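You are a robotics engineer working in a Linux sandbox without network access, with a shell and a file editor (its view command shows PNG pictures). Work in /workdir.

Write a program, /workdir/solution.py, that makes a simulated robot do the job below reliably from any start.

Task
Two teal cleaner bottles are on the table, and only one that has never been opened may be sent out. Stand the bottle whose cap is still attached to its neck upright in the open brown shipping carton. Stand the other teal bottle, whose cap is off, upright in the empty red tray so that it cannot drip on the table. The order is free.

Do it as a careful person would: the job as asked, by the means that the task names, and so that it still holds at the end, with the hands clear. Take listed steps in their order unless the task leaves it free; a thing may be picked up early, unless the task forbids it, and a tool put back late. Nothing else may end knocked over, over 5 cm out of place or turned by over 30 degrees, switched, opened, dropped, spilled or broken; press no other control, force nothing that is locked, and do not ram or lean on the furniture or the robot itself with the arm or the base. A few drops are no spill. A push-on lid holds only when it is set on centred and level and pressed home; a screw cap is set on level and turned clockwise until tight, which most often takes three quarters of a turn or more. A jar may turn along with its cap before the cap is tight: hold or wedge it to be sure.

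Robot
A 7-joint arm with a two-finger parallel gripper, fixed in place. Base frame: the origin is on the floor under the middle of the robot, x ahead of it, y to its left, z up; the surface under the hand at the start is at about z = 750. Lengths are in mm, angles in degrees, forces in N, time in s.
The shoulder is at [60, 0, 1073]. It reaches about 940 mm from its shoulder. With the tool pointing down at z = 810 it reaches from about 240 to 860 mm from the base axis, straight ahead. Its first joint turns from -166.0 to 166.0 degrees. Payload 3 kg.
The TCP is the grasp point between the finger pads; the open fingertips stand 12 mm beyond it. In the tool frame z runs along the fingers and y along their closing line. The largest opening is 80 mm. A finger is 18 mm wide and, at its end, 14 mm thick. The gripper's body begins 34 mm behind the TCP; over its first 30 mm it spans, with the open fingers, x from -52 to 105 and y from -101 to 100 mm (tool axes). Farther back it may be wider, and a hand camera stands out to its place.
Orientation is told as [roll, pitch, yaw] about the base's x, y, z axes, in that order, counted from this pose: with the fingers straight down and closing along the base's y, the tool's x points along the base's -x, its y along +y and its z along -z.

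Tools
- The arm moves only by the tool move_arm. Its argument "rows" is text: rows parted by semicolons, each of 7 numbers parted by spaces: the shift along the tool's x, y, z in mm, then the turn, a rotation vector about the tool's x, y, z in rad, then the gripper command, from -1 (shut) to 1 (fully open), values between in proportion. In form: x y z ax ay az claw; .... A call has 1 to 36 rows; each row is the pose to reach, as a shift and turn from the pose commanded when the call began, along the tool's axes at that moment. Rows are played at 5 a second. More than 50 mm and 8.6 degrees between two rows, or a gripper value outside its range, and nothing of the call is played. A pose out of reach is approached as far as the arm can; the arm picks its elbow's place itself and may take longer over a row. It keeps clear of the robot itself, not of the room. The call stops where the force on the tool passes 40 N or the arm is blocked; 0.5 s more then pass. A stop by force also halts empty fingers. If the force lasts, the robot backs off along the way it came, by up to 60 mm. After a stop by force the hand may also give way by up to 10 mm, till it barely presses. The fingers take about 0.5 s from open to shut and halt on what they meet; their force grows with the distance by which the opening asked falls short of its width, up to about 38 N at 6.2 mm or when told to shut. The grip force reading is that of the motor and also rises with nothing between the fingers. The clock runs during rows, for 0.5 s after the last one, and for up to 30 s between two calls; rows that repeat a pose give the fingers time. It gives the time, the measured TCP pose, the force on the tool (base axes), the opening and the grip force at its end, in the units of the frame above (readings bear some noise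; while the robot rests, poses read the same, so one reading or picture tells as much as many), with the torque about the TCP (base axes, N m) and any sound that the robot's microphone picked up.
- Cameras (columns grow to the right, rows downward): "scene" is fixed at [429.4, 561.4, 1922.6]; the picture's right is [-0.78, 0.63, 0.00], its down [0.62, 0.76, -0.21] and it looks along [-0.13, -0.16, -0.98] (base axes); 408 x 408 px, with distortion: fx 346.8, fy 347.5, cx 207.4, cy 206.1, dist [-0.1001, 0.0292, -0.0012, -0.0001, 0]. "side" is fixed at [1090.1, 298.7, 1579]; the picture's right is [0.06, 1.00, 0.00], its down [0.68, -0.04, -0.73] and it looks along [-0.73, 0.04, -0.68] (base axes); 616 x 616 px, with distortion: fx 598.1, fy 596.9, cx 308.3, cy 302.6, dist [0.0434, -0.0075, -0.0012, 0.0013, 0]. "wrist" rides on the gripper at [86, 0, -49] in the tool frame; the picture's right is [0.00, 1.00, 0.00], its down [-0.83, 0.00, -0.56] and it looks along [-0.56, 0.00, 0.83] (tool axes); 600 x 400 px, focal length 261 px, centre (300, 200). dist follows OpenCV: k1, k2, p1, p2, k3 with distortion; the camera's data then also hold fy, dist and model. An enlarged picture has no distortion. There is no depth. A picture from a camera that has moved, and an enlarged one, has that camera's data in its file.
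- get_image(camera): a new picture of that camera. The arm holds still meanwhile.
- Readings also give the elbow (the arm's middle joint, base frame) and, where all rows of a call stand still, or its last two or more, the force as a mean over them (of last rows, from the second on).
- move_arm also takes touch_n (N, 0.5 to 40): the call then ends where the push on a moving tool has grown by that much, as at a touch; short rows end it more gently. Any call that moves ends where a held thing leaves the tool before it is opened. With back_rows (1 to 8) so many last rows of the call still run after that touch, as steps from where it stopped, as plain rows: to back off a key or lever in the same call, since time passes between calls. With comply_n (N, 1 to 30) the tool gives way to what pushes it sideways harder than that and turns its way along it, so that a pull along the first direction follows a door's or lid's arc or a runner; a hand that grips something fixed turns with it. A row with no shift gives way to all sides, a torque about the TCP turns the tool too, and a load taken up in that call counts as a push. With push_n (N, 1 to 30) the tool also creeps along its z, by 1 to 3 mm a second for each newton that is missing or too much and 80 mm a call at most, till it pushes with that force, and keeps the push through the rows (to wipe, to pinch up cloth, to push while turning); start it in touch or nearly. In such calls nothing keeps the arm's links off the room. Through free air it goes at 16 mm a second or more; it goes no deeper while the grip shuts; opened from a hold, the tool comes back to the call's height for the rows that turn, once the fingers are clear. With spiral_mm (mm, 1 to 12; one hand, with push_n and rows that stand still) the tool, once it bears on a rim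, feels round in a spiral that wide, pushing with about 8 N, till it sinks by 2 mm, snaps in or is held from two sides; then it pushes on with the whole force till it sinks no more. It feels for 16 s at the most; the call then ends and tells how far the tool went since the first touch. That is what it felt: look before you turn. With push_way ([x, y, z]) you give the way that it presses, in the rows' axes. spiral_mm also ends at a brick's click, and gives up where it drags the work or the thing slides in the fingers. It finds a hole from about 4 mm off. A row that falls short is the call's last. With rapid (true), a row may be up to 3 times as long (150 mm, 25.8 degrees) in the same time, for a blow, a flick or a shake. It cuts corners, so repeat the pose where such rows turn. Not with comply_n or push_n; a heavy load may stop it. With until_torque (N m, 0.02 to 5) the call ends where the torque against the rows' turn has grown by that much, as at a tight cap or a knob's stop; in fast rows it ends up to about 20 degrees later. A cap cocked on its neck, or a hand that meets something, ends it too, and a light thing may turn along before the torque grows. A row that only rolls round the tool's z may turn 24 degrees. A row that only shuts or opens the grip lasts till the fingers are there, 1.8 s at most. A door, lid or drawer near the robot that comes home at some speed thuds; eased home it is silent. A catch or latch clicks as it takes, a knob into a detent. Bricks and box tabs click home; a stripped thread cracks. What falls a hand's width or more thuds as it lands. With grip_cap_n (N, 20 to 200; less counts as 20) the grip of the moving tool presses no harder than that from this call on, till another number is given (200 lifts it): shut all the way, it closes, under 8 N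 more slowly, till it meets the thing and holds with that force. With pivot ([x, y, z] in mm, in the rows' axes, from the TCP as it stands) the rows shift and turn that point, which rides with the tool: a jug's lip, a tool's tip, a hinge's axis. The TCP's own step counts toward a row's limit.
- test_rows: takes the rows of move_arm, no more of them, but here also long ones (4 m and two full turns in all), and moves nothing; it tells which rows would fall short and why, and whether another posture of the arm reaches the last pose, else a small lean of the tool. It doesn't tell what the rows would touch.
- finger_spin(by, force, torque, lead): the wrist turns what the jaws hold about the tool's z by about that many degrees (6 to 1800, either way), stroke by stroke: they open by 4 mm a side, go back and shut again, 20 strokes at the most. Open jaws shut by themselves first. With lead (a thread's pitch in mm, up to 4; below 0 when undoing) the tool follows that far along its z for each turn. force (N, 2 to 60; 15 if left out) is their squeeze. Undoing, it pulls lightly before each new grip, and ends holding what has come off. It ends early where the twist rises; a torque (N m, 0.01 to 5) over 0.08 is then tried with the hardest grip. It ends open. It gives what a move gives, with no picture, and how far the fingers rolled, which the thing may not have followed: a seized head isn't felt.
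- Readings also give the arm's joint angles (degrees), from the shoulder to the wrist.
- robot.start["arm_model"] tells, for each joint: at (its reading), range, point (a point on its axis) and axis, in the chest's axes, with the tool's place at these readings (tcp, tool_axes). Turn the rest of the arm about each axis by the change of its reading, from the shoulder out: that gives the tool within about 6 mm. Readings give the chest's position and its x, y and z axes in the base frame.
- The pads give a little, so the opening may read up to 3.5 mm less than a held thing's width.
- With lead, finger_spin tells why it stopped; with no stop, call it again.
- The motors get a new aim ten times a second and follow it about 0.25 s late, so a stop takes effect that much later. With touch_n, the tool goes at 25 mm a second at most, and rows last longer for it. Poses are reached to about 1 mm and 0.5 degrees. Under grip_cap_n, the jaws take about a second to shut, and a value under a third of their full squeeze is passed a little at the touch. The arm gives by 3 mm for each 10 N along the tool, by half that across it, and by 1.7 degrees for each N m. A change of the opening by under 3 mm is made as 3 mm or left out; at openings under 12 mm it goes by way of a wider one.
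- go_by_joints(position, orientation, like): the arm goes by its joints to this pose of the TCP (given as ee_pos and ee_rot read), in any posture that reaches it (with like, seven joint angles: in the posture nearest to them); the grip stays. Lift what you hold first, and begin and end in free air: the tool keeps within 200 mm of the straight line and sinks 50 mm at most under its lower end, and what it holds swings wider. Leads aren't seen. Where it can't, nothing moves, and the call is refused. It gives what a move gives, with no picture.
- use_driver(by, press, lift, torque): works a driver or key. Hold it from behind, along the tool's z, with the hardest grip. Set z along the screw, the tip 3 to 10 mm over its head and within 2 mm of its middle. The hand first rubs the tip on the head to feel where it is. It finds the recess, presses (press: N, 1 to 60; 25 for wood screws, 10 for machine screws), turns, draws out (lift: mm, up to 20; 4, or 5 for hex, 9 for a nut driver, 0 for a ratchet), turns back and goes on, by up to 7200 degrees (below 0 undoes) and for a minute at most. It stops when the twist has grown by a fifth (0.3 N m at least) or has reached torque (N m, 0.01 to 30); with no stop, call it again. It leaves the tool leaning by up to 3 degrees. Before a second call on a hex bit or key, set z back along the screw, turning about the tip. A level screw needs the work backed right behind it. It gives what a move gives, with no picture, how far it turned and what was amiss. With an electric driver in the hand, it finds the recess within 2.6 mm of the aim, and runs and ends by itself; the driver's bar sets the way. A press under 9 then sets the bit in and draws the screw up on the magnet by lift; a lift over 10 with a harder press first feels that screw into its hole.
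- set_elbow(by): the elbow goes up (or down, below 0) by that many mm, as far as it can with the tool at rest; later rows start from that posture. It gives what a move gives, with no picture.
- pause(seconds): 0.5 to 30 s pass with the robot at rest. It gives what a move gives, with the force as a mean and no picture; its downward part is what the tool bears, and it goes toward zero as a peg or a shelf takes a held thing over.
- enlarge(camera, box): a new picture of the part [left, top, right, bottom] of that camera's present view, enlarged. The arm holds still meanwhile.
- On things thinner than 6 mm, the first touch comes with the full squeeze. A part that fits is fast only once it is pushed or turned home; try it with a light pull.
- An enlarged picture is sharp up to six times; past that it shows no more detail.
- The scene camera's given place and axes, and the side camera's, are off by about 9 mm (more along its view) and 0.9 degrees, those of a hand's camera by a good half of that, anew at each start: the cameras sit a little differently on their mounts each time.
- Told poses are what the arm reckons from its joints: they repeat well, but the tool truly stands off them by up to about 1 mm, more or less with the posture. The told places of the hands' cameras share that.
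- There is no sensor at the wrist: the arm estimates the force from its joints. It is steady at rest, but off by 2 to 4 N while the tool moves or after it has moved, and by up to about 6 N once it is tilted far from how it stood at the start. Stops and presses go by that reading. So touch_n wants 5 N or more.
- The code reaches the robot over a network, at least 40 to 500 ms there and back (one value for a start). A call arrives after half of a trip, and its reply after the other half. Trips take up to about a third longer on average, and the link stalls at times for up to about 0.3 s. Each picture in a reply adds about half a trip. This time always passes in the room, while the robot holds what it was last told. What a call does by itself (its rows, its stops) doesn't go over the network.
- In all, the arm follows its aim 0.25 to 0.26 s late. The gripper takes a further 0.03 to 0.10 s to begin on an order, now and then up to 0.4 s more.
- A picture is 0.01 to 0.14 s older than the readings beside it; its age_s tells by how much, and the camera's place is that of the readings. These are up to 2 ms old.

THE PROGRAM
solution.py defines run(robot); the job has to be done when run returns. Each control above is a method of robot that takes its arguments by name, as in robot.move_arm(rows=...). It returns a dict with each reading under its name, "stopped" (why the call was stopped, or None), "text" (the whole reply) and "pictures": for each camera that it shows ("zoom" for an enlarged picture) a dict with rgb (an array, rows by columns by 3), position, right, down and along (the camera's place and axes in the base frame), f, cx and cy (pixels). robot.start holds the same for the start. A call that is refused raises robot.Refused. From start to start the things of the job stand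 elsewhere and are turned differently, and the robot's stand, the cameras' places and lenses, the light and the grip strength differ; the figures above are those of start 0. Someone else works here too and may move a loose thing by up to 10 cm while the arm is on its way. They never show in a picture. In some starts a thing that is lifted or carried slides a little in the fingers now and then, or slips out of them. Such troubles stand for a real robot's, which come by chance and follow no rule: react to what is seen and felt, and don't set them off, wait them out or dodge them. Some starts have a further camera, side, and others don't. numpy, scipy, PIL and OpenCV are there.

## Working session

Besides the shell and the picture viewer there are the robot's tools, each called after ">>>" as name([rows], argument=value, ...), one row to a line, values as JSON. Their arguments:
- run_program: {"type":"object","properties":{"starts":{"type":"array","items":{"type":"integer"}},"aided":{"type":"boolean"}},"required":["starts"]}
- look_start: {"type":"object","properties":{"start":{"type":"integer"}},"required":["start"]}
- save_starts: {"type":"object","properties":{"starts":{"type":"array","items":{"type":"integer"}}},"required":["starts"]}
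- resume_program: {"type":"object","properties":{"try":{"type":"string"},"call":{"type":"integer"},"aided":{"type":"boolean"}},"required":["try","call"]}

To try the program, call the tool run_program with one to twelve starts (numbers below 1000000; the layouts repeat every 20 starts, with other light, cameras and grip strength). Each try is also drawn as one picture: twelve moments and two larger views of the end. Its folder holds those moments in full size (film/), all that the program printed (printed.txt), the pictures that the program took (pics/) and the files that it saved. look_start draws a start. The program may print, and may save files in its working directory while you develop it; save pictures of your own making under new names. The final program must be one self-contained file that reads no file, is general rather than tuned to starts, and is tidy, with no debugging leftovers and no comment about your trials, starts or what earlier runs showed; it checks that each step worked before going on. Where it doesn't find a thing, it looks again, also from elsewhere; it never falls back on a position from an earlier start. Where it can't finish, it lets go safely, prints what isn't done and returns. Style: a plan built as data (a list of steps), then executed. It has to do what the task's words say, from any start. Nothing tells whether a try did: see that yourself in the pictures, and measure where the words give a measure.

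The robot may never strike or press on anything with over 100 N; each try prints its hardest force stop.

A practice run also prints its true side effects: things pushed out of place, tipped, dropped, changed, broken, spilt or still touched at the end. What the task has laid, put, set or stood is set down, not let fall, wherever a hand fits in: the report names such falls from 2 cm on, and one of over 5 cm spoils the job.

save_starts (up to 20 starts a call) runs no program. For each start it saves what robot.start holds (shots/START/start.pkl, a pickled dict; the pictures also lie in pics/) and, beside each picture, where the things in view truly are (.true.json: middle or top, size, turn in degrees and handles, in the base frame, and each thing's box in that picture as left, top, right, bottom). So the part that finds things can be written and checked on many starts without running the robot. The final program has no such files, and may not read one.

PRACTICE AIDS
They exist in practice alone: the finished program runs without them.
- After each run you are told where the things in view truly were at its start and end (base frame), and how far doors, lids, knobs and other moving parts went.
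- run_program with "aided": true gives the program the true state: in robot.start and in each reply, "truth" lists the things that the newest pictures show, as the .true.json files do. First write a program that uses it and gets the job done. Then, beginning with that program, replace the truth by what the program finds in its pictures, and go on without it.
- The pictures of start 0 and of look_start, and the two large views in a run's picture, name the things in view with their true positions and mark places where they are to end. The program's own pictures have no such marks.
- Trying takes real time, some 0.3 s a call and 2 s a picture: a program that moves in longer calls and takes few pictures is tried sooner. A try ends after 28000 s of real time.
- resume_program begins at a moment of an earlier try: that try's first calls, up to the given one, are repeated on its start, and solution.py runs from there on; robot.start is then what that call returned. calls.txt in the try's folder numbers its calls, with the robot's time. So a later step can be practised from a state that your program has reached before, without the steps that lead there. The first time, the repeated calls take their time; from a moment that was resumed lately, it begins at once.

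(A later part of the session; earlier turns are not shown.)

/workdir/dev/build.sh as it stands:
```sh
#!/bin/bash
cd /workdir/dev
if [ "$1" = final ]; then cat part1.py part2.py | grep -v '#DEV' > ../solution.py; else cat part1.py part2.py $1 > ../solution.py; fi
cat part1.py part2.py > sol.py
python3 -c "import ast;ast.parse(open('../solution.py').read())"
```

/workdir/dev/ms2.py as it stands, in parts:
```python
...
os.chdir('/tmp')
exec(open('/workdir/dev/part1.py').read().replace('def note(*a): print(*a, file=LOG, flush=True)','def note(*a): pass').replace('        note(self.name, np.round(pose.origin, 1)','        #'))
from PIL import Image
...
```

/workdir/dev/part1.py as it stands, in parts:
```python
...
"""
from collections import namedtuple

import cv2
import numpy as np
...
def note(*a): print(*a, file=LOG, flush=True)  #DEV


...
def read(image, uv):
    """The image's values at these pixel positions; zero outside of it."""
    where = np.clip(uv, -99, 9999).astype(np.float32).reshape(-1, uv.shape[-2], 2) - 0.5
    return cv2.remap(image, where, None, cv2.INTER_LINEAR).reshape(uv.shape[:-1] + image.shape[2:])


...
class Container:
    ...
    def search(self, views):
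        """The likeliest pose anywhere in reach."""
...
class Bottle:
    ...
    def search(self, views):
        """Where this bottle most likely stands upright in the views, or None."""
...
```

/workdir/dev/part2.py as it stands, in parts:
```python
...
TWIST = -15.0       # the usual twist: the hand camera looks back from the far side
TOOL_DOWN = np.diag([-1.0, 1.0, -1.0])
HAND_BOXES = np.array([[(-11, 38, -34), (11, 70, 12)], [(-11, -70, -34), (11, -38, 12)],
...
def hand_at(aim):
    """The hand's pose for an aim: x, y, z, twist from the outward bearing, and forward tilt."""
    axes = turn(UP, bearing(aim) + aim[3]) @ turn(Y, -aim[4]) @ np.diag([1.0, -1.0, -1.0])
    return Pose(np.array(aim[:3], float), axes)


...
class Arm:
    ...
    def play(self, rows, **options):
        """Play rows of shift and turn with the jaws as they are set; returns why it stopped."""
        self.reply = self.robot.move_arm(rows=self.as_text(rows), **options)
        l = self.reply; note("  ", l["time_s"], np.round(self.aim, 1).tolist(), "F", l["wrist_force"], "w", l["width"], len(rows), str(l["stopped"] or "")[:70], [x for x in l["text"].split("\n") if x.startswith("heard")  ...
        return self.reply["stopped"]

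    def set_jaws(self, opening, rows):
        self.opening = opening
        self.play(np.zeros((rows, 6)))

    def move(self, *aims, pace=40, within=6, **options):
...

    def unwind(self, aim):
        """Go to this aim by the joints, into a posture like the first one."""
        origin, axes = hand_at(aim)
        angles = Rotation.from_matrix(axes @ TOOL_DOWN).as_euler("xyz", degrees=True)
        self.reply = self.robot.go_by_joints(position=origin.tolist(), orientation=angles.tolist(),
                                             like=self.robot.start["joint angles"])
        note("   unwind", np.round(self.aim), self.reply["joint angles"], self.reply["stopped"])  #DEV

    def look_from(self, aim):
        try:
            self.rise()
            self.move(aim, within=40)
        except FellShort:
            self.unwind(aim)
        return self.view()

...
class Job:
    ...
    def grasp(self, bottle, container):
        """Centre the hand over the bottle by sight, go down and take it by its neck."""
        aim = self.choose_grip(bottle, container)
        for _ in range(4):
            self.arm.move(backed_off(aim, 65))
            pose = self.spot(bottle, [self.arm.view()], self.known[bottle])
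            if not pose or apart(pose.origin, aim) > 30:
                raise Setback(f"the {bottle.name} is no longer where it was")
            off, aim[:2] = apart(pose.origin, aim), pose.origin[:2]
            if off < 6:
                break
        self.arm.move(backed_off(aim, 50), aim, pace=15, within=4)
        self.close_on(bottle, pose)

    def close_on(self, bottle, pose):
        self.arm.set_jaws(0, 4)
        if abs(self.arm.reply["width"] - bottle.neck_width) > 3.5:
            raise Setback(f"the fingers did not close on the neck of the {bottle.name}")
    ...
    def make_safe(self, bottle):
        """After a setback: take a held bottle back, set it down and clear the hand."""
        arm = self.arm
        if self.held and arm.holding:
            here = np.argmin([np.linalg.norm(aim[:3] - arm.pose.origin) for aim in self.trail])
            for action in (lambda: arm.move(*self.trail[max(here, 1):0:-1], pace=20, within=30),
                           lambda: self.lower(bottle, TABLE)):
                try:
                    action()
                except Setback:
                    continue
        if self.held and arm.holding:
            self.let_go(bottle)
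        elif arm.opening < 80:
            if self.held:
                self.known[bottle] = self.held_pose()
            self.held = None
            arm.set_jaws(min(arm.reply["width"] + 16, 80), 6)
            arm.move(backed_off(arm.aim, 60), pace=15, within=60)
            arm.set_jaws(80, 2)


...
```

```bash
cd /workdir; grep -B3 -A3 "== stand_up" runs/077_start3/log.txt | cut -c1-200; grep -h "^fallen \[" runs/07[567]*/log.txt | awk '{print $NF}' | sort -n | head -5
```

```text
   84.0 [573.6, 582.3, 837.8, -3.0, -0.0] F [-0.9, -0.6, 0.0] w 53.7 3  
   87.1 [574.6, 582.6, 807.4, -2.9, -0.0] F [0.4, -0.3, 1.6] w 53.7 12  
   88.7 [574.6, 582.6, 807.5, -2.9, -0.0] F [0.2, -0.2, 1.5] w 38.6 4  
== stand_up ['capped bottle', 'brown carton']
   93.3 [524.1, 506.7, 941.7, -9.5, 40.6] F [0.6, -0.4, -2.1] w 0.0 33 stopped in row 14: the held thing left the tool; the commanded pose is ['heard: thud']
!! the bottle slipped out of the fingers
   95.4 [524.3, 506.5, 941.6, -9.4, 40.6] F [0.7, -0.5, -2.3] w 15.9 6  
--
   147.6 [570.1, 553.2, 828.3, -6.5, -5.1] F [-1.2, 0.9, -0.5] w 53.7 3  
   150.5 [567.4, 552.3, 798.0, -6.6, -5.1] F [1.5, 1.0, -0.5] w 53.7 11  
   152.1 [567.4, 552.4, 798.2, -6.6, -5.1] F [1.4, 1.2, -0.4] w 38.6 4  
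== stand_up ['capped bottle', 'brown carton']
   154.8 [552.5, 533.7, 859.8, -7.1, 11.2] F [-0.5, -0.2, -0.7] w 0.0 34 stopped in row 6: the held thing left the tool; the commanded pose is  
!! the bottle slipped out of the fingers
   156.7 [552.7, 534.0, 860.2, -7.1, 11.2] F [-0.6, 0.2, -0.1] w 15.9 6  
--
   194.3 [566.8, 549.6, 827.5, -7.5, -4.9] F [0.8, -0.4, 0.7] w 53.7 3  
   197.4 [565.2, 548.2, 796.9, -7.2, -5.2] F [-1.2, -0.8, 0.5] w 53.7 12  
   199.0 [565.2, 548.2, 797.0, -7.2, -5.2] F [-1.1, -0.8, 0.5] w 38.6 4  
== stand_up ['capped bottle', 'brown carton']
   200.9 [548.9, 529.8, 860.6, -8.1, 12.0] F [0.8, -2.4, -1.4] w 0.0 35 stopped in row 6: the held thing left the tool; the commanded pose is  
!! the bottle slipped out of the fingers
   202.9 [549.0, 530.0, 860.9, -8.1, 11.9] F [0.9, -2.2, -1.5] w 15.9 6  
--
   240.8 [563.8, 544.6, 825.3, -8.9, -5.1] F [0.3, 0.4, 0.1] w 54.3 3  
   243.9 [562.5, 542.7, 795.3, -8.8, -4.9] F [-0.2, -0.7, -1.0] w 54.3 12  
   245.5 [562.6, 542.5, 795.3, -8.8, -4.9] F [-0.1, -0.8, -1.1] w 38.6 4  
== stand_up ['capped bottle', 'brown carton']
   253.4 [369.3, 411.6, 994.1, -35.0, 82.3] F [-0.1, -2.4, -5.1] w 38.6 36  
   255.3 [370.0, 412.5, 983.4, -35.5, 82.4] F [1.5, -1.0, -1.9] w 38.6 9 stopped in row 6: the force on the tool changed by as much as was aske 
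== let_go ['capped bottle', 'brown carton']
0.71
0.76
0.82
0.83
0.83
```

>>> resume_program(try="runs/072_start12", call=195)

```text
start 12: the program ran to its end; ended at 742 s after 261 calls; force stops 0; side effects: floor cleaner tipped; floor cleaner on the floor; open carton was pushed out of place; floor cleaner was dropped, not set down; picture: runs/078_start12/film.png
truly, at the start (base frame, mm): cleaner bottle middle [414.0, 402.0, 874.0], turned 94.0 degrees; shipping carton top [583.0, 255.0, 752.0], turned 131.0 degrees; cleaner bottle middle [326.0, 531.0, 874.0], turned 76.0 degrees; outgoing post tray top [54.0, 825.0, 752.0], turned 176.0 degrees; lid middle [414.0, 402.0, 989.0], turned 94.0 degrees
truly, at the end (base frame, mm): cleaner bottle middle [685.0, 210.0, 877.0], turned 66.0 degrees; cleaner bottle middle [-355.0, 672.0, 31.0], turned 129.0 degrees; outgoing post tray top [54.0, 825.0, 752.0], turned 176.0 degrees; lid middle [685.0, 210.0, 992.0], turned 66.0 degrees; shipping carton back flap middle [578.0, 194.0, 890.0], turned to 117.9 degrees (shut 0.0, open 130.0); shipping carton front flap middle [801.0, 223.0, 885.0], turned to 130.0 degrees (shut 0.0, open 130.0); shipping carton middle [685.0, 208.0, 800.0], turned 97.0 degrees
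truly, parts that move: shipping carton back flap turns from 0 (shut) to 130 (open) degrees: 115 at the start, 115 to 117.9 on the way, 117.9 at the end; shipping carton front flap turns from 0 (shut) to 130 (open) degrees: 115 at the start, 115 to 130 on the way, 130 at the end; hole punch lever turns from 0 (shut) to 34 (open) degrees: -0 at the start, -0 to -0 on the way, -0 at the end; adding machine zero key slides from 0 (shut) to 3 (open) mm: -0 at the start, -0 to -0 on the way, -0 at the end; adding machine one key slides from 0 (shut) to 3 (open) mm: -0 at the start, -0 to -0 on the way, -0 at the end; adding machine total key slides from 0 (shut) to 3 (open) mm: -0 at the start, -0 to -0 on the way, -0 at the end; heavy stapler lever turns from 0 (shut) to 32 (open) degrees: -0 at the start, -0 to -0 on the way, -0 at the end; hole punch chad tray slides from 0 (shut) to 120 (open) mm: 0 at the start, 0 to 0 on the way, 0 at the end
locate: the open bottle has fallen over
stand_up: the bottle slipped out of the fingers
locate: the open bottle has fallen over
grasp_fallen: the arm fell short of its aim
locate: the open bottle has fallen over
lift: the bottle slipped out of the fingers
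locate: it found no way there; nothing moved
locate: it found no way there; nothing moved
locate: it found no way there; nothing moved
locate: it found no way there; nothing moved
locate: it found no way there; nothing moved
locate: it found no way there; nothing moved
locate: it found no way there; nothing moved
locate: it found no way there; nothing moved
Not done: the open bottle does not stand in the red tray.
```

```bash
cd /workdir; cat runs/078_start12/log.txt | grep -v "match \|upright\|^  test" | cut -c1-230 | awk '/== locate .*open/{f=1} f' | head -190
```

```text
== locate ['open bottle', 'red tray']
   381.0 [449.6, 344.2, 1199.8, -15.0, 27.0] F [-0.5, -0.8, -0.5] w 79.6 20  ["out of reach, approached as far as the arm can: row 7 (row 7: the arm would meet the robot's body; short by 27.0 mm and 3.0 degrees)"]
   unwind [  55.  640. 1200.  -15.   37.] [126.1, -4.0, -34.0, 116.1, -21.6, 33.3, -149.5] None
red tray [ 56. 829. 176.] [1.   0.64 0.98]
   386.6 [-72.5, 502.8, 1248.9, -15.1, 34.2] F [-1.5, 0.5, 0.0] w 79.6 6  
   388.9 [153.8, 511.2, 1250.3, -14.9, 34.1] F [-1.8, 1.2, 0.5] w 79.6 7  
   391.1 [359.9, 423.2, 1250.2, -15.2, 33.8] F [-1.8, 0.5, 0.1] w 79.6 7  
fallen [338. 603. 779.] 87 32 1.13 fill 0.95
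!! the open bottle has fallen over
== grasp_fallen ['open bottle', 'red tray']
fallen grip [429. 660. 789. -29.  -5.] -1.8 688 [229. 542. 994. -36.  83.]
   398.7 [417.9, 640.3, 1098.5, -28.3, -0.1] F [-1.3, -0.2, -0.6] w 79.6 8  
   400.4 [432.6, 649.6, 969.3, -29.1, -4.9] F [-0.5, 0.7, 0.1] w 79.6 5  
fallen [337. 602. 782.] 88 32 1.2 fill 0.91
fallen grip [429. 660. 789. -29.  -5.] -1.4 687 [228. 541. 994. -36.  83.]
   402.9 [433.5, 662.1, 858.6, -28.5, -5.0] F [-2.1, 0.5, -0.1] w 79.6 4  
fallen [337. 602. 783.] 89 32 1.24 fill 0.89
fallen grip [428. 659. 788. -29.  -5.] -1.4 687 [223. 547. 994. -36.  84.]
   406.1 [433.4, 662.1, 858.7, -28.5, -4.9] F [-2.0, 0.6, -0.1] w 14.7 3  
   409.9 [430.2, 660.9, 816.6, -28.6, -4.9] F [-1.2, -0.4, -0.1] w 14.7 16  
   411.4 [430.3, 660.8, 816.6, -28.6, -4.9] F [-1.2, -0.5, 0.0] w 49.7 3  
   414.2 [428.2, 658.9, 788.0, -28.7, -5.1] F [-1.1, -0.3, 0.7] w 49.7 11  
   415.8 [428.0, 659.3, 788.0, -28.7, -5.1] F [-0.9, -0.5, 0.9] w 33.9 4  
== stand_up ['open bottle', 'red tray']
   419.3 [400.7, 643.9, 873.8, -29.6, 17.4] F [-0.5, 0.5, -1.0] w 0.0 35 stopped in row 8: the held thing left the tool; the commanded pose is  
!! the bottle slipped out of the fingers
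   421.3 [400.5, 643.9, 873.6, -29.6, 17.4] F [-0.8, 0.0, -0.6] w 16.1 6  
   423.1 [385.7, 634.2, 931.3, -29.8, 17.6] F [-1.3, 0.2, -0.7] w 16.1 6  
   424.6 [385.6, 634.1, 931.0, -29.8, 17.5] F [-1.3, 0.1, -0.6] w 80.1 2  
== locate ['open bottle', 'red tray']
   426.0 [385.5, 633.7, 1050.2, -29.8, 17.5] F [-1.2, -0.1, -0.8] w 80.1 4  
   427.3 [385.6, 634.4, 1130.4, -29.8, 17.5] F [-1.0, -0.4, -0.3] w 80.1 3  
   429.9 [57.3, 639.4, 1198.9, -14.7, 36.6] F [-0.8, 0.5, -0.1] w 80.1 10  
red tray [ 56. 829. 176.] [1.   0.65 0.99]
   432.4 [299.7, 552.1, 1200.6, -14.9, 22.2] F [-0.8, 0.5, -0.1] w 80.1 8  
   435.1 [-13.2, 516.1, 1250.2, -15.2, 33.7] F [-2.1, 0.0, 0.4] w 80.1 9  
   437.6 [213.5, 496.6, 1249.9, -15.2, 34.3] F [-1.0, 0.5, 0.2] w 80.1 7  
   439.8 [408.4, 386.5, 1250.1, -14.6, 34.0] F [-1.5, -0.1, -0.4] w 80.1 7  
fallen [324. 597. 781.] 89 32 1.16 fill 0.96
!! the open bottle has fallen over
== grasp_fallen ['open bottle', 'red tray']
fallen grip [416. 655. 787. -29.  -5.] -1.5 677 [214. 536. 994. -36.  84.]
   448.4 [411.2, 646.7, 1100.7, -29.5, -0.1] F [-0.5, 0.8, -0.1] w 80.1 9  
   450.0 [426.7, 657.1, 966.0, -29.3, -5.1] F [-1.8, -0.5, -0.8] w 80.1 5  
fallen [323. 597. 784.] 90 32 1.23 fill 0.92
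fallen grip [415. 654. 788. -29.  -5.] -1.4 676 [214. 536. 994. -36.  84.]
   452.8 [419.7, 657.3, 858.0, -29.7, -5.0] F [-0.6, -0.2, -0.4] w 80.1 4  
fallen [323. 597. 783.] 89 32 0.99 fill 0.78
fallen grip [415. 654. 788. -29.  -5.] -1.4 676 [210. 542. 994. -36.  84.]
   455.8 [419.8, 657.4, 858.3, -29.8, -4.9] F [-0.5, -0.1, -0.4] w 14.7 3  
   459.6 [416.6, 655.8, 816.0, -29.4, -5.0] F [-0.2, 0.1, 0.7] w 14.7 16  
   461.1 [416.6, 655.8, 816.0, -29.4, -5.0] F [-0.2, 0.0, 0.7] w 49.7 3  
   463.9 [414.5, 655.1, 794.7, -29.6, -4.9] F [-1.6, 0.5, 12.0] w 49.7 11  
!! the arm fell short of its aim
   466.8 [413.9, 654.9, 795.6, -29.6, -5.0] F [-0.7, -0.2, 1.1] w 65.8 6  
   468.8 [419.6, 655.5, 848.3, -29.2, -4.9] F [-1.3, -0.6, -1.3] w 65.8 6  
   470.0 [419.6, 655.4, 848.4, -29.2, -4.9] F [-1.3, -0.7, -1.8] w 79.6 2  
== locate ['open bottle', 'red tray']
   472.1 [412.8, 641.9, 1050.2, -29.2, -5.0] F [-1.0, 0.6, -0.4] w 79.6 7  
   473.5 [396.1, 613.7, 1129.6, -29.3, -5.0] F [-1.9, 0.7, -0.8] w 79.6 4  
   476.6 [57.2, 639.5, 1198.8, -14.9, 36.7] F [-2.1, 1.1, 0.5] w 79.6 12  
red tray [ 56. 829. 176.] [1.   0.64 0.99]
   479.1 [303.7, 558.0, 1199.1, -15.1, 22.2] F [-1.1, 0.0, -0.1] w 79.6 8  
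   482.1 [-16.8, 514.4, 1251.2, -14.9, 33.8] F [-1.2, 0.0, 0.2] w 79.6 10  
   484.4 [209.5, 497.8, 1248.4, -15.1, 34.2] F [-1.9, 0.1, -0.7] w 79.6 7  
   486.6 [404.8, 388.7, 1250.5, -15.0, 33.7] F [-1.0, 1.3, -0.9] w 79.6 7  
fallen [347. 547. 780.] 88 28 1.17 fill 0.96
!! the open bottle has fallen over
== grasp_fallen ['open bottle', 'red tray']
fallen grip [442. 598. 789. -29. -10.] -1.0 657 [234. 493. 994. -36.  78.]
   493.9 [441.3, 598.5, 1101.1, -29.1, -0.0] F [-0.9, 0.7, -0.7] w 79.6 8  
   495.6 [470.2, 611.5, 966.2, -29.5, -9.8] F [-0.9, 0.8, -0.7] w 79.6 5  
fallen [347. 546. 783.] 89 28 1.25 fill 0.93
fallen grip [442. 597. 789. -29. -10.] -1.0 657 [230. 499. 994. -36.  79.]
   498.4 [451.8, 603.6, 857.3, -29.3, -10.0] F [-0.1, 0.6, -0.8] w 79.6 4  
fallen [346. 546. 783.] 89 28 1.29 fill 0.91
fallen grip [441. 597. 788. -29. -10.] -1.1 657 [230. 498. 994. -36.  79.]
   501.5 [451.8, 603.6, 857.5, -29.3, -10.0] F [-0.1, 0.6, -0.8] w 15.0 3  
   505.4 [446.9, 599.0, 815.8, -29.0, -10.0] F [-0.4, 0.2, -0.3] w 15.0 16  
   506.9 [446.9, 599.0, 815.8, -29.0, -10.0] F [-0.4, 0.4, -0.3] w 49.9 3  
   509.7 [440.8, 597.0, 788.4, -29.3, -9.9] F [-0.7, -0.2, -0.6] w 49.9 11  
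   511.3 [440.5, 597.1, 788.1, -29.4, -10.0] F [-0.7, 0.1, -0.6] w 34.5 4  
== stand_up ['open bottle', 'red tray']
   519.0 [230.1, 499.0, 994.4, -35.6, 78.7] F [-2.5, -0.6, -2.4] w 33.9 35  
   520.8 [230.1, 499.6, 984.7, -35.6, 78.7] F [-0.7, 1.0, 0.5] w 33.9 10 stopped in row 6: the force on the tool changed by as much as was aske 
== let_go ['open bottle', 'red tray']
   522.5 [229.4, 498.9, 984.5, -35.6, 78.7] F [-1.1, 0.9, 0.6] w 39.8 4  
   523.7 [229.6, 498.5, 984.4, -35.6, 78.7] F [-1.3, 1.1, 0.6] w 79.9 2  
let go [1.7 0.3 5.3] 0.42
   525.8 [173.9, 458.8, 998.3, -35.7, 78.8] F [-2.3, 1.7, -0.8] w 79.9 6  
== locate ['open bottle', 'red tray']
   527.9 [174.2, 458.5, 1049.8, -35.8, 54.0] F [-1.9, 0.5, -0.3] w 79.9 6  
   529.7 [174.2, 458.6, 1129.7, -35.3, 30.1] F [-0.3, 0.3, 0.5] w 79.9 6  
   531.7 [57.0, 640.5, 1200.2, -15.4, 37.0] F [-0.6, 0.6, 0.0] w 79.9 7  
red tray [ 56. 829. 176.] [1.   0.64 0.99]
   534.2 [219.8, 462.0, 1200.7, -14.9, 21.9] F [-1.1, 0.2, 0.6] w 79.9 8  
== grasp ['open bottle', 'red tray']
   536.4 [228.3, 487.8, 1043.9, -14.9, 25.2] F [-0.3, 0.2, -0.2] w 79.9 5  
   538.6 [243.2, 509.8, 985.3, -14.6, 25.0] F [-1.2, 0.0, 0.6] w 79.9 6  
   540.4 [243.2, 509.9, 984.8, -14.7, 25.0] F [-1.6, -0.1, 0.8] w 33.9 4  
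== lift ['open bottle', 'red tray']
   542.6 [243.5, 509.5, 1047.3, -14.7, 25.0] F [-1.7, 0.2, -0.8] w 0.0 11 stopped in row 9: the held thing left the tool; the commanded pose is  
!! the bottle slipped out of the fingers
   544.5 [243.5, 509.6, 1046.9, -14.7, 25.0] F [-1.9, 0.0, -0.9] w 16.1 6  ['heard: thud']
   546.3 [228.9, 488.6, 1102.0, -14.9, 25.1] F [-1.3, 0.8, -1.0] w 16.1 6  
   547.8 [229.0, 488.7, 1101.9, -14.9, 25.1] F [-1.3, 0.8, -1.0] w 79.6 2  
== locate ['open bottle', 'red tray']
   550.0 [56.1, 639.6, 1199.4, -14.9, 36.5] F [-1.0, 0.7, 0.5] w 79.6 8  
red tray [ 56. 829. 176.] [1.   0.64 0.98]
   552.5 [230.5, 471.1, 1200.2, -15.0, 22.4] F [-1.4, 1.1, 0.0] w 79.6 8  
   554.8 [12.2, 517.6, 1249.5, -14.9, 33.9] F [-1.6, 0.8, -0.5] w 79.6 7  
   557.1 [236.2, 489.2, 1251.0, -15.1, 33.8] F [-1.5, 0.9, 0.0] w 79.6 7  
   559.4 [426.8, 369.3, 1249.4, -15.1, 34.3] F [-0.3, 0.1, -0.1] w 79.6 7  
fallen [-167.  569.  802.] 64 39 0.61 fill 0.23
   565.3 [486.8, 196.3, 1249.4, -14.7, 38.1] F [-1.2, 0.9, -0.6] w 79.6 6  
   568.3 [344.6, 529.2, 1250.0, -15.2, 41.7] F [-0.9, 0.1, -0.1] w 79.6 11  
   571.4 [-20.0, 594.9, 1250.8, -15.0, 42.2] F [-1.6, 0.6, 0.5] w 79.6 11  
   574.3 [-153.8, 455.0, 1250.3, -15.2, 40.0] F [-1.4, 1.1, -0.4] w 79.6 11  ["out of reach, approached as far as the arm can: row 6 (row 6: the arm would meet the robot's body; short by 24.0 mm and 3.0 degrees)"]
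!! it found no way there; nothing moved
== locate ['open bottle', 'red tray']
   576.9 [57.2, 640.9, 1200.8, -14.9, 36.7] F [-1.7, -0.5, 0.8] w 79.6 9  
red tray [ 56. 829. 176.] [1.   0.64 0.99]
   578.9 [-72.4, 502.6, 1249.6, -14.9, 34.1] F [-0.9, 1.1, 0.3] w 79.6 6  
   581.2 [153.5, 511.6, 1250.3, -14.7, 33.9] F [-1.8, 0.9, 0.6] w 79.6 7  
   583.6 [360.6, 423.1, 1250.3, -15.1, 34.4] F [-1.9, 0.7, -0.1] w 79.6 7  
fallen [-234.  525.  825.] 65 48 0.61 fill 0.11
   590.0 [486.5, 196.7, 1250.5, -15.0, 38.1] F [-1.4, -0.3, 0.3] w 79.6 8  
   593.1 [344.1, 529.2, 1251.3, -15.2, 41.7] F [-1.1, 0.3, 0.0] w 79.6 11  
   596.4 [-20.4, 593.1, 1250.5, -15.2, 42.3] F [-1.7, 0.3, 0.0] w 79.6 11  
   598.5 [-152.3, 454.6, 1250.4, -14.9, 40.1] F [-1.0, 1.5, 1.3] w 79.6 11  ["out of reach, approached as far as the arm can: row 6 (row 6: the arm would meet the robot's body; short by 24.0 mm and 3.0 degrees)"]
!! it found no way there; nothing moved
== locate ['open bottle', 'red tray']
   601.0 [56.5, 641.1, 1201.1, -14.9, 37.0] F [-1.7, 0.6, 0.2] w 79.6 9  
red tray [ 56. 829. 176.] [1.   0.64 0.99]
   603.1 [-72.5, 502.2, 1250.9, -15.3, 33.8] F [-0.4, 1.1, 0.5] w 79.6 6  
   605.3 [153.8, 513.0, 1249.8, -14.6, 34.1] F [-2.2, 0.6, 0.3] w 79.6 7  
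   607.6 [360.2, 424.1, 1250.6, -15.1, 34.4] F [-1.4, 0.5, -0.6] w 79.6 7  
fallen [-94. 565. 793.] 79 36 0.56 fill 0.11
   612.8 [486.5, 196.4, 1251.1, -15.0, 37.7] F [-1.6, 0.8, -0.3] w 79.6 8  
   616.0 [344.1, 528.3, 1251.0, -15.1, 42.2] F [-0.6, -0.3, -0.2] w 79.6 11  
   619.0 [-20.0, 595.0, 1250.2, -14.9, 41.9] F [-1.8, 0.3, 0.3] w 79.6 11  
   621.1 [-154.0, 455.2, 1249.9, -15.0, 39.9] F [-2.2, 0.9, 0.8] w 79.6 11  ["out of reach, approached as far as the arm can: row 6 (row 6: the arm would meet the robot's body; short by 24.0 mm and 3.0 degrees)"]
!! it found no way there; nothing moved
== locate ['open bottle', 'red tray']
   623.6 [57.9, 640.3, 1200.8, -14.8, 37.2] F [-2.1, -0.6, 0.9] w 79.6 9  
red tray [ 57. 829. 176.] [1.   0.64 0.98]
   625.7 [-72.5, 502.4, 1251.0, -15.2, 34.1] F [-0.7, 0.4, 1.1] w 79.6 6  
   627.9 [153.0, 512.2, 1248.5, -14.8, 33.7] F [-2.4, -0.5, -0.2] w 79.6 7  
   630.2 [360.8, 424.0, 1251.1, -15.0, 33.9] F [-0.7, 1.2, -0.1] w 79.6 7  
fallen [-92. 560. 793.] 79 40 0.72 fill 0.12
   635.8 [485.9, 195.7, 1250.3, -15.2, 38.3] F [-1.2, 1.1, 0.0] w 79.6 8  
   639.1 [343.4, 528.6, 1250.3, -15.1, 42.0] F [-1.3, 0.4, 1.0] w 79.6 11  
   642.1 [-20.5, 593.9, 1248.9, -14.9, 41.9] F [-1.4, 0.6, 0.4] w 79.6 11  
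   644.2 [-153.1, 454.9, 1250.0, -14.7, 39.9] F [-2.8, 1.1, 0.2] w 79.6 11  ["out of reach, approached as far as the arm can: row 6 (row 6: the arm would meet the robot's body; short by 24.0 mm and 3.0 degrees)"]
!! it found no way there; nothing moved
== locate ['open bottle', 'red tray']
   646.8 [58.5, 640.0, 1200.3, -15.1, 36.7] F [-1.3, 1.2, -0.7] w 79.6 9  
red tray [ 56. 829. 176.] [1.   0.64 0.98]
   648.8 [-72.9, 502.3, 1249.6, -15.1, 34.2] F [-1.6, 0.6, 0.5] w 79.6 6  
   651.1 [153.7, 511.9, 1249.3, -15.2, 34.0] F [-2.3, 1.5, -0.5] w 79.6 7  
   653.4 [360.4, 424.7, 1251.2, -14.7, 33.8] F [-0.6, 0.6, -0.6] w 79.6 7  
fallen [-94. 563. 794.] 79 37 0.63 fill 0.11
   658.6 [486.5, 196.2, 1250.4, -14.9, 38.2] F [-0.9, 0.7, -0.6] w 79.6 8  
   661.8 [345.1, 529.1, 1251.0, -15.2, 42.3] F [-0.2, 0.5, -0.1] w 79.6 11  
   664.9 [-20.5, 594.3, 1250.2, -15.2, 41.8] F [-1.8, 1.0, -0.3] w 79.6 11  
   667.0 [-154.1, 454.2, 1249.8, -14.7, 39.9] F [-1.7, 0.8, 0.4] w 79.6 11  ["out of reach, approached as far as the arm can: row 6 (row 6: the arm would meet the robot's body; short by 23.0 mm and 2.0 degrees)"]
!! it found no way there; nothing moved
== locate ['open bottle', 'red tray']
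   669.6 [57.7, 640.2, 1200.4, -15.0, 36.9] F [-1.3, 1.2, 0.1] w 79.6 9  
red tray [ 56. 829. 176.] [1.   0.65 0.99]
   671.6 [-71.8, 502.1, 1250.1, -15.1, 34.1] F [-1.1, 0.7, 0.2] w 79.6 6  
   673.9 [152.9, 512.4, 1250.6, -14.8, 33.7] F [-1.7, 0.4, 0.4] w 79.6 7  
   676.3 [360.6, 423.9, 1249.9, -15.2, 34.0] F [-1.8, -0.8, -0.3] w 79.6 7  
fallen [-93. 561. 793.] 79 40 0.7 fill 0.12
   682.7 [486.9, 196.4, 1249.6, -14.8, 38.3] F [-1.6, 1.6, -0.4] w 79.6 8  
   685.8 [345.1, 529.4, 1251.0, -15.0, 42.0] F [-2.4, 0.4, 0.2] w 79.6 11  
   688.8 [-21.3, 593.5, 1250.5, -15.2, 41.9] F [-1.3, 1.3, 0.1] w 79.6 11  
   690.8 [-152.1, 456.5, 1250.6, -14.8, 39.7] F [-0.8, 0.2, 1.1] w 79.6 10  ["out of reach, approached as far as the arm can: row 5 (row 5: the arm would meet the robot's body; short by 10.0 mm and 1.0 degrees)"]
!! it found no way there; nothing moved
== locate ['open bottle', 'red tray']
   693.4 [57.6, 640.0, 1200.7, -14.9, 37.0] F [-2.0, 0.9, 0.5] w 79.6 9  
red tray [ 56. 829. 176.] [1.   0.65 0.99]
   695.4 [-72.4, 503.4, 1249.9, -15.2, 34.2] F [-1.1, -0.2, -0.4] w 79.6 6  
   697.8 [153.2, 511.4, 1249.3, -15.0, 33.9] F [-2.3, 0.7, 0.4] w 79.6 7  
   700.1 [360.8, 424.9, 1250.2, -14.9, 34.2] F [-0.7, 0.6, -0.5] w 79.6 7  
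fallen [-231.  523.  826.] 64 49 0.6 fill 0.12
   705.3 [486.4, 196.7, 1251.0, -14.7, 37.7] F [-0.7, 0.1, -0.2] w 79.6 8  
   708.3 [346.2, 529.4, 1249.9, -15.1, 42.2] F [-1.1, -1.1, 0.2] w 79.6 11  
   711.5 [-20.6, 595.1, 1250.2, -15.0, 42.0] F [-0.9, 0.0, -0.3] w 79.6 11  
   713.7 [-155.0, 454.2, 1250.8, -15.2, 39.9] F [-1.8, 1.8, 0.3] w 79.6 11  ["out of reach, approached as far as the arm can: row 6 (row 6: the arm would meet the robot's body; short by 23.0 mm and 2.0 degrees)"]
```

View /workdir/runs/078_start12/film.png

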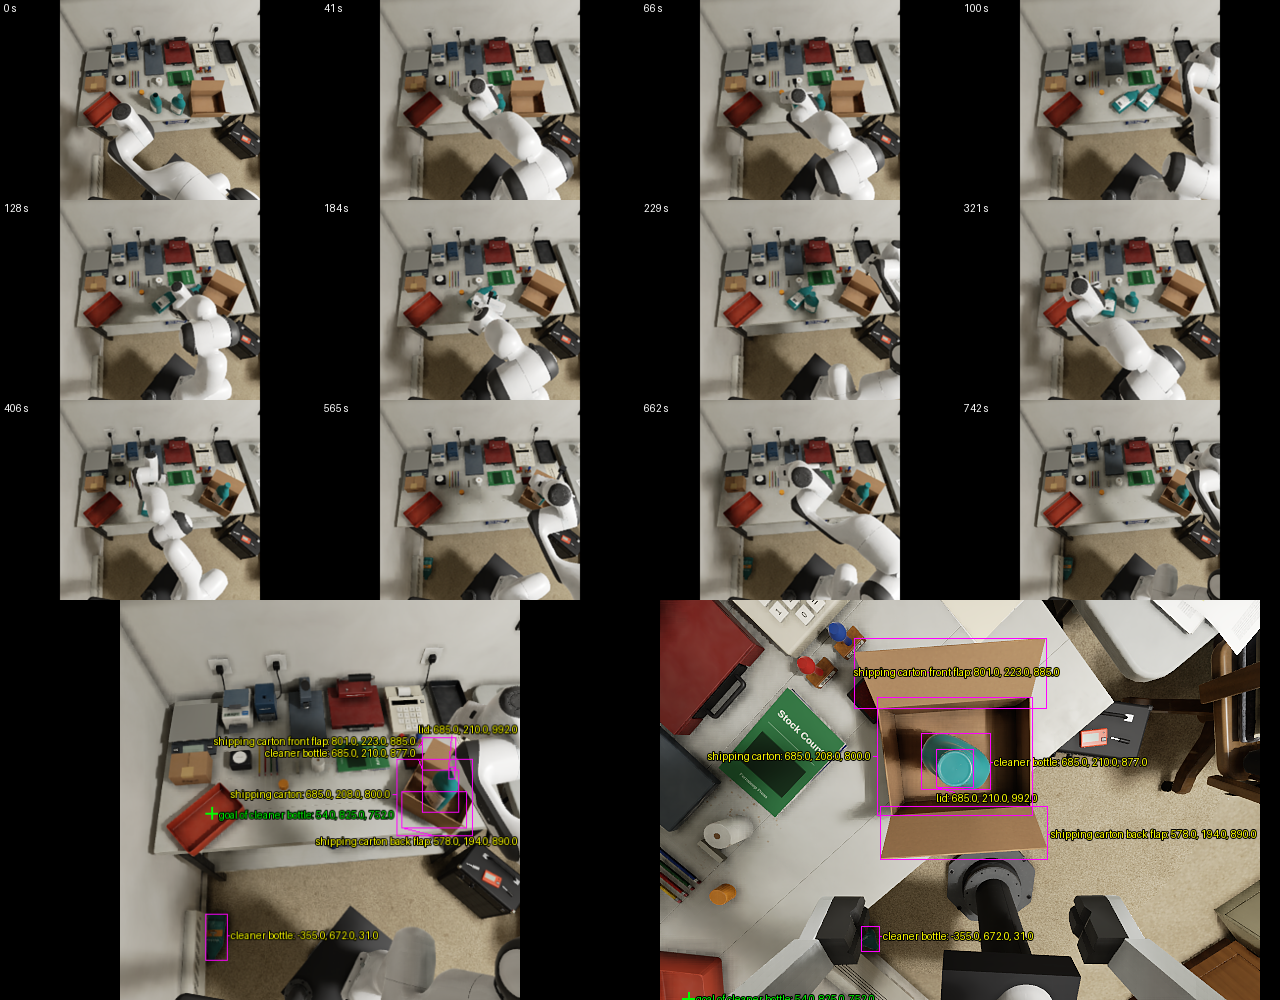

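```bash
cd /workdir; cat > /tmp/tilts.py <<'E'
import glob,re
import numpy as np
for f in sorted(glob.glob('runs/059*/log.txt')+glob.glob('runs/061*/log.txt')):
    L=open(f).read().split('\n'); out={}
    for i,l in enumerate(L):
        if l.startswith('== lift'):
            m=re.search(r'\[([-\d., ]+)\]',L[i-1]); a=[float(x) for x in m.group(1).split(',')]
            out.setdefault(l[10:14],(round(a[4]),round(a[3])))
    s=int(f.split('start')[1].split('/')[0]); print(s,s%20,out)
E
python3 /tmp/tilts.py
```

```text
41 1 {'capp': (0, -15), 'open': (10, -15)}
42 2 {'capp': (0, -15), 'open': (20, -15)}
43 3 {'capp': (0, -15), 'open': (5, -15)}
44 4 {'capp': (0, -15), 'open': (15, -15)}
45 5 {'capp': (0, -15), 'open': (5, -15)}
46 6 {'capp': (0, -15), 'open': (5, -15)}
47 7 {'capp': (0, -15), 'open': (0, -15)}
48 8 {'capp': (0, -15), 'open': (5, -15)}
49 9 {'capp': (0, -15), 'open': (10, -15)}
50 10 {'capp': (0, -15), 'open': (0, -15)}
51 11 {'capp': (0, -15), 'open': (0, -15)}
52 12 {'capp': (0, -15), 'open': (25, -15)}
53 13 {'capp': (0, -15), 'open': (25, -15)}
54 14 {'capp': (0, -15), 'open': (30, -15)}
55 15 {'capp': (0, -15), 'open': (5, -15)}
56 16 {'capp': (0, -15), 'open': (30, -15)}
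57 17 {'capp': (0, -15), 'open': (30, -15)}
58 18 {'capp': (0, -15), 'open': (0, -15)}
59 19 {'capp': (0, -15), 'open': (10, -15)}
60 0 {'capp': (0, -15), 'open': (0, -15)}
61 1 {'capp': (0, -15), 'open': (10, -15)}
62 2 {'capp': (0, -15), 'open': (20, -15)}
63 3 {'capp': (0, -15), 'open': (5, -15)}
64 4 {'capp': (0, -15), 'open': (15, -15)}
```

```bash
cd /workdir; cat > /tmp/slips2.py <<'E'
import glob,re,os
import numpy as np
def vec(l): return np.array([float(x) for x in re.search(r'\[([-\d., ]+)\]',l).group(1).replace(',',' ').split()])
rows=[]
for f in sorted(glob.glob('runs/*/log.txt')):
    run=f.split('/')[1]
    if int(run[:3])<29: continue
    L=open(f).read().split('\n')
    step=''
    for i,l in enumerate(L):
        if l.startswith('=='): step=l
        if 'left the tool' in l and ('lift' in step or 'carry' in step):
            a=vec(l); name='capped bottle [' if 'capped' in step else 'open bottle ['
            before=next((x for x in L[i::-1] if x.startswith(name)),None)
            after=next((x for x in L[i:] if x.startswith(name)),None)
            if not before or not after: continue
            gi=max(j for j in range(i) if L[j].startswith('== lift')); g=vec(L[gi-1])
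            head=np.degrees(np.arctan2(a[1],a[0]-60))+a[3]; u=np.array([np.cos(np.radians(head)),np.sin(np.radians(head))]); v=np.array([-u[1],u[0]])
            d=vec(after)[:2]-a[:2]; yb=float(before.split(']')[1].split()[0]); ya=float(after.split(']')[1].split()[0])
            hg=np.degrees(np.arctan2(g[1],g[0]-60))+g[3]
            m=re.search(r'match ([\d.]+)',after)
            rows.append((round(a[4]),run,step[3:8],name[:4],'z %.0f'%(a[2]-985),'relyaw %.0f'%((yb-hg+90)%180-90),'fwd %.1f side %.1f'%(d@u,d@v),'dyaw %.0f'%((ya-yb-(head-hg)+90)%180-90),m and m.group(1)))
for r in sorted(rows): print(*r)
E
python3 /tmp/slips2.py
```

```text
Traceback (most recent call last):
  File "/tmp/slips2.py", line 17, in <module>
    gi=max(j for j in range(i) if L[j].startswith('== lift')); g=vec(L[gi-1])
ValueError: max() iterable argument is empty
```

```bash
cd /workdir; sed -i "s/gi=max(j for j in range(i) if L\[j\].startswith('== lift')); g=vec(L\[gi-1\])/gi=max(j for j in range(i) if L[j].startswith('== lift') or L[j].startswith('== carry') and not any(x.startswith('== lift') for x in L)); g=vec(L[gi-1]) if L[gi-1].startswith('   ') else a/" /tmp/slips2.py; python3 /tmp/slips2.py
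```

```text
0 030_start35 carry capp z 74 relyaw -77 fwd -12.0 side 10.2 dyaw -8 0.26
0 030_start38 carry open z 72 relyaw -68 fwd -1.9 side -5.5 dyaw -3 1.69
0 038_start3 carry capp z 79 relyaw -79 fwd 1.3 side -0.5 dyaw 13 0.11
0 041_start3 lift  capp z 68 relyaw -1 fwd 1.1 side -0.8 dyaw -12 1.27
0 059_start47 carry open z 74 relyaw -68 fwd 2.8 side -7.3 dyaw -18 0.68
0 059_start47 lift  capp z 66 relyaw -60 fwd 1.7 side 2.1 dyaw -11 1.31
0 059_start50 carry open z 74 relyaw 42 fwd -5.6 side 11.4 dyaw -48 0.11
0 059_start50 lift  open z 48 relyaw 37 fwd 1.3 side -1.7 dyaw 3 1.73
0 059_start51 lift  open z 46 relyaw 21 fwd 2.6 side -0.6 dyaw -4 1.68
0 061_start60 lift  open z 42 relyaw 74 fwd 0.9 side -4.7 dyaw 2 1.79
5 030_start35 carry open z 74 relyaw -69 fwd -0.4 side -0.5 dyaw -4 1.39
5 038_start3 lift  open z 38 relyaw 71 fwd -0.6 side -1.6 dyaw 5 1.65
5 041_start3 lift  open z 42 relyaw 75 fwd 0.9 side 0.4 dyaw 0 1.61
5 041_start3 lift  open z 45 relyaw 76 fwd -0.9 side 0.6 dyaw 0 1.63
5 041_start3 lift  open z 52 relyaw 76 fwd 0.0 side -0.8 dyaw -0 1.62
5 063_start35 lift  open z 48 relyaw -70 fwd -3.4 side 0.6 dyaw -6 1.44
5 063_start35 lift  open z 49 relyaw -70 fwd -1.8 side -0.8 dyaw -1 1.43
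5 073_start35 lift  open z 66 relyaw -69 fwd -2.7 side -0.1 dyaw -4 1.42
10 030_start35 carry open z 75 relyaw -71 fwd -2.8 side 1.3 dyaw -3 1.44
10 030_start39 carry open z 74 relyaw 84 fwd 12.9 side 0.3 dyaw -15 0.56
10 061_start59 carry open z 74 relyaw 86 fwd 13.9 side -5.1 dyaw -21 0.50
10 061_start59 carry open z 74 relyaw 87 fwd 13.7 side -5.5 dyaw -30 0.51
10 061_start59 lift  open z 42 relyaw 87 fwd 1.0 side 6.9 dyaw 0 1.63
10 061_start59 lift  open z 74 relyaw 87 fwd -0.5 side -0.4 dyaw 1 1.66
10 061_start61 carry open z 75 relyaw -77 fwd 15.6 side -0.8 dyaw -2 0.60
15 038_start4 lift  open z 45 relyaw -76 fwd 2.1 side 4.7 dyaw 1 1.66
25 038_start12 lift  open z 40 relyaw 26 fwd -0.1 side 4.9 dyaw 1 1.71
25 038_start12 lift  open z 64 relyaw 23 fwd -0.8 side -0.3 dyaw 2 1.73
25 061_start53 carry open z 74 relyaw -20 fwd 1.1 side -9.6 dyaw -0 1.34
25 072_start12 carry open z 75 relyaw 69 fwd -9.6 side -9.4 dyaw -30 0.05
25 072_start12 lift  open z 41 relyaw 68 fwd 1.4 side -2.2 dyaw 1 1.70
25 078_start12 lift  open z 62 relyaw 75 fwd 16.8 side -3.8 dyaw 6 0.17
```

```bash
cd /workdir/dev; python3 - <<'E'
p=open('/workdir/dev/part2.py').read()
old=p[p.index('    def unwind(self, aim):'):p.index('    def look_from(self, aim):')]
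new='''    def unwind(self, aim):
        """Go to this aim by the joints, into a posture like the first one; stay here if there is no way."""
        origin, axes = hand_at(aim)
        angles = Rotation.from_matrix(axes @ TOOL_DOWN).as_euler("xyz", degrees=True)
        with suppress(self.robot.Refused):
            self.reply = self.robot.go_by_joints(position=origin.tolist(), orientation=angles.tolist(),
                                                 like=self.robot.start["joint angles"])
        note("   unwind", np.round(self.aim), self.reply["joint angles"], self.reply["stopped"])  #DEV

'''
p=p.replace(old,new)
old='''                try:
                    action()
                except Setback:
                    continue
'''
new='''                with suppress(Setback):
                    action()
'''
assert old in p
p=p.replace(old,new)
old='''    def set_jaws(self, opening, rows):
        self.opening = opening
        self.play(np.zeros((rows, 6)))
'''
new='''    def set_jaws(self, opening, rows, **options):
        self.opening = opening
        self.play(np.zeros((rows, 6)), **options)
'''
assert old in p
p=p.replace(old,new)
old='''        self.close_on(bottle, pose)

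    def close_on(self, bottle, pose):
        self.arm.set_jaws(0, 4)
'''
new='''        self.close_on(bottle, pose, GENTLY)

    def close_on(self, bottle, pose, squeeze):
        self.arm.set_jaws(0, 6, grip_cap_n=squeeze)
        note("   grip", self.arm.reply["gripper_force"])  #DEV
'''
assert old in p
p=p.replace(old,new)
old='''        self.close_on(bottle, pose)
        self.trail = way'''
new='''        self.close_on(bottle, pose, FIRMLY)
        self.trail = way'''
assert old in p
p=p.replace(old,new)
p=p.replace('''TOOL_DOWN = np.diag''','''GENTLY = 20         # squeeze in N for a hanging bottle: a harder one flicks it over if it slips out
FIRMLY = 200        # squeeze in N for raising a fallen bottle: all that the jaws have
TOOL_DOWN = np.diag''',1)
open('/workdir/dev/part2.py','w').write(p)
p=open('/workdir/dev/part1.py').read()
p=p.replace("from collections import namedtuple\n","from collections import namedtuple\nfrom contextlib import suppress\n")
open('/workdir/dev/part1.py','w').write(p)
E
./build.sh
```

```text
(no output)
```

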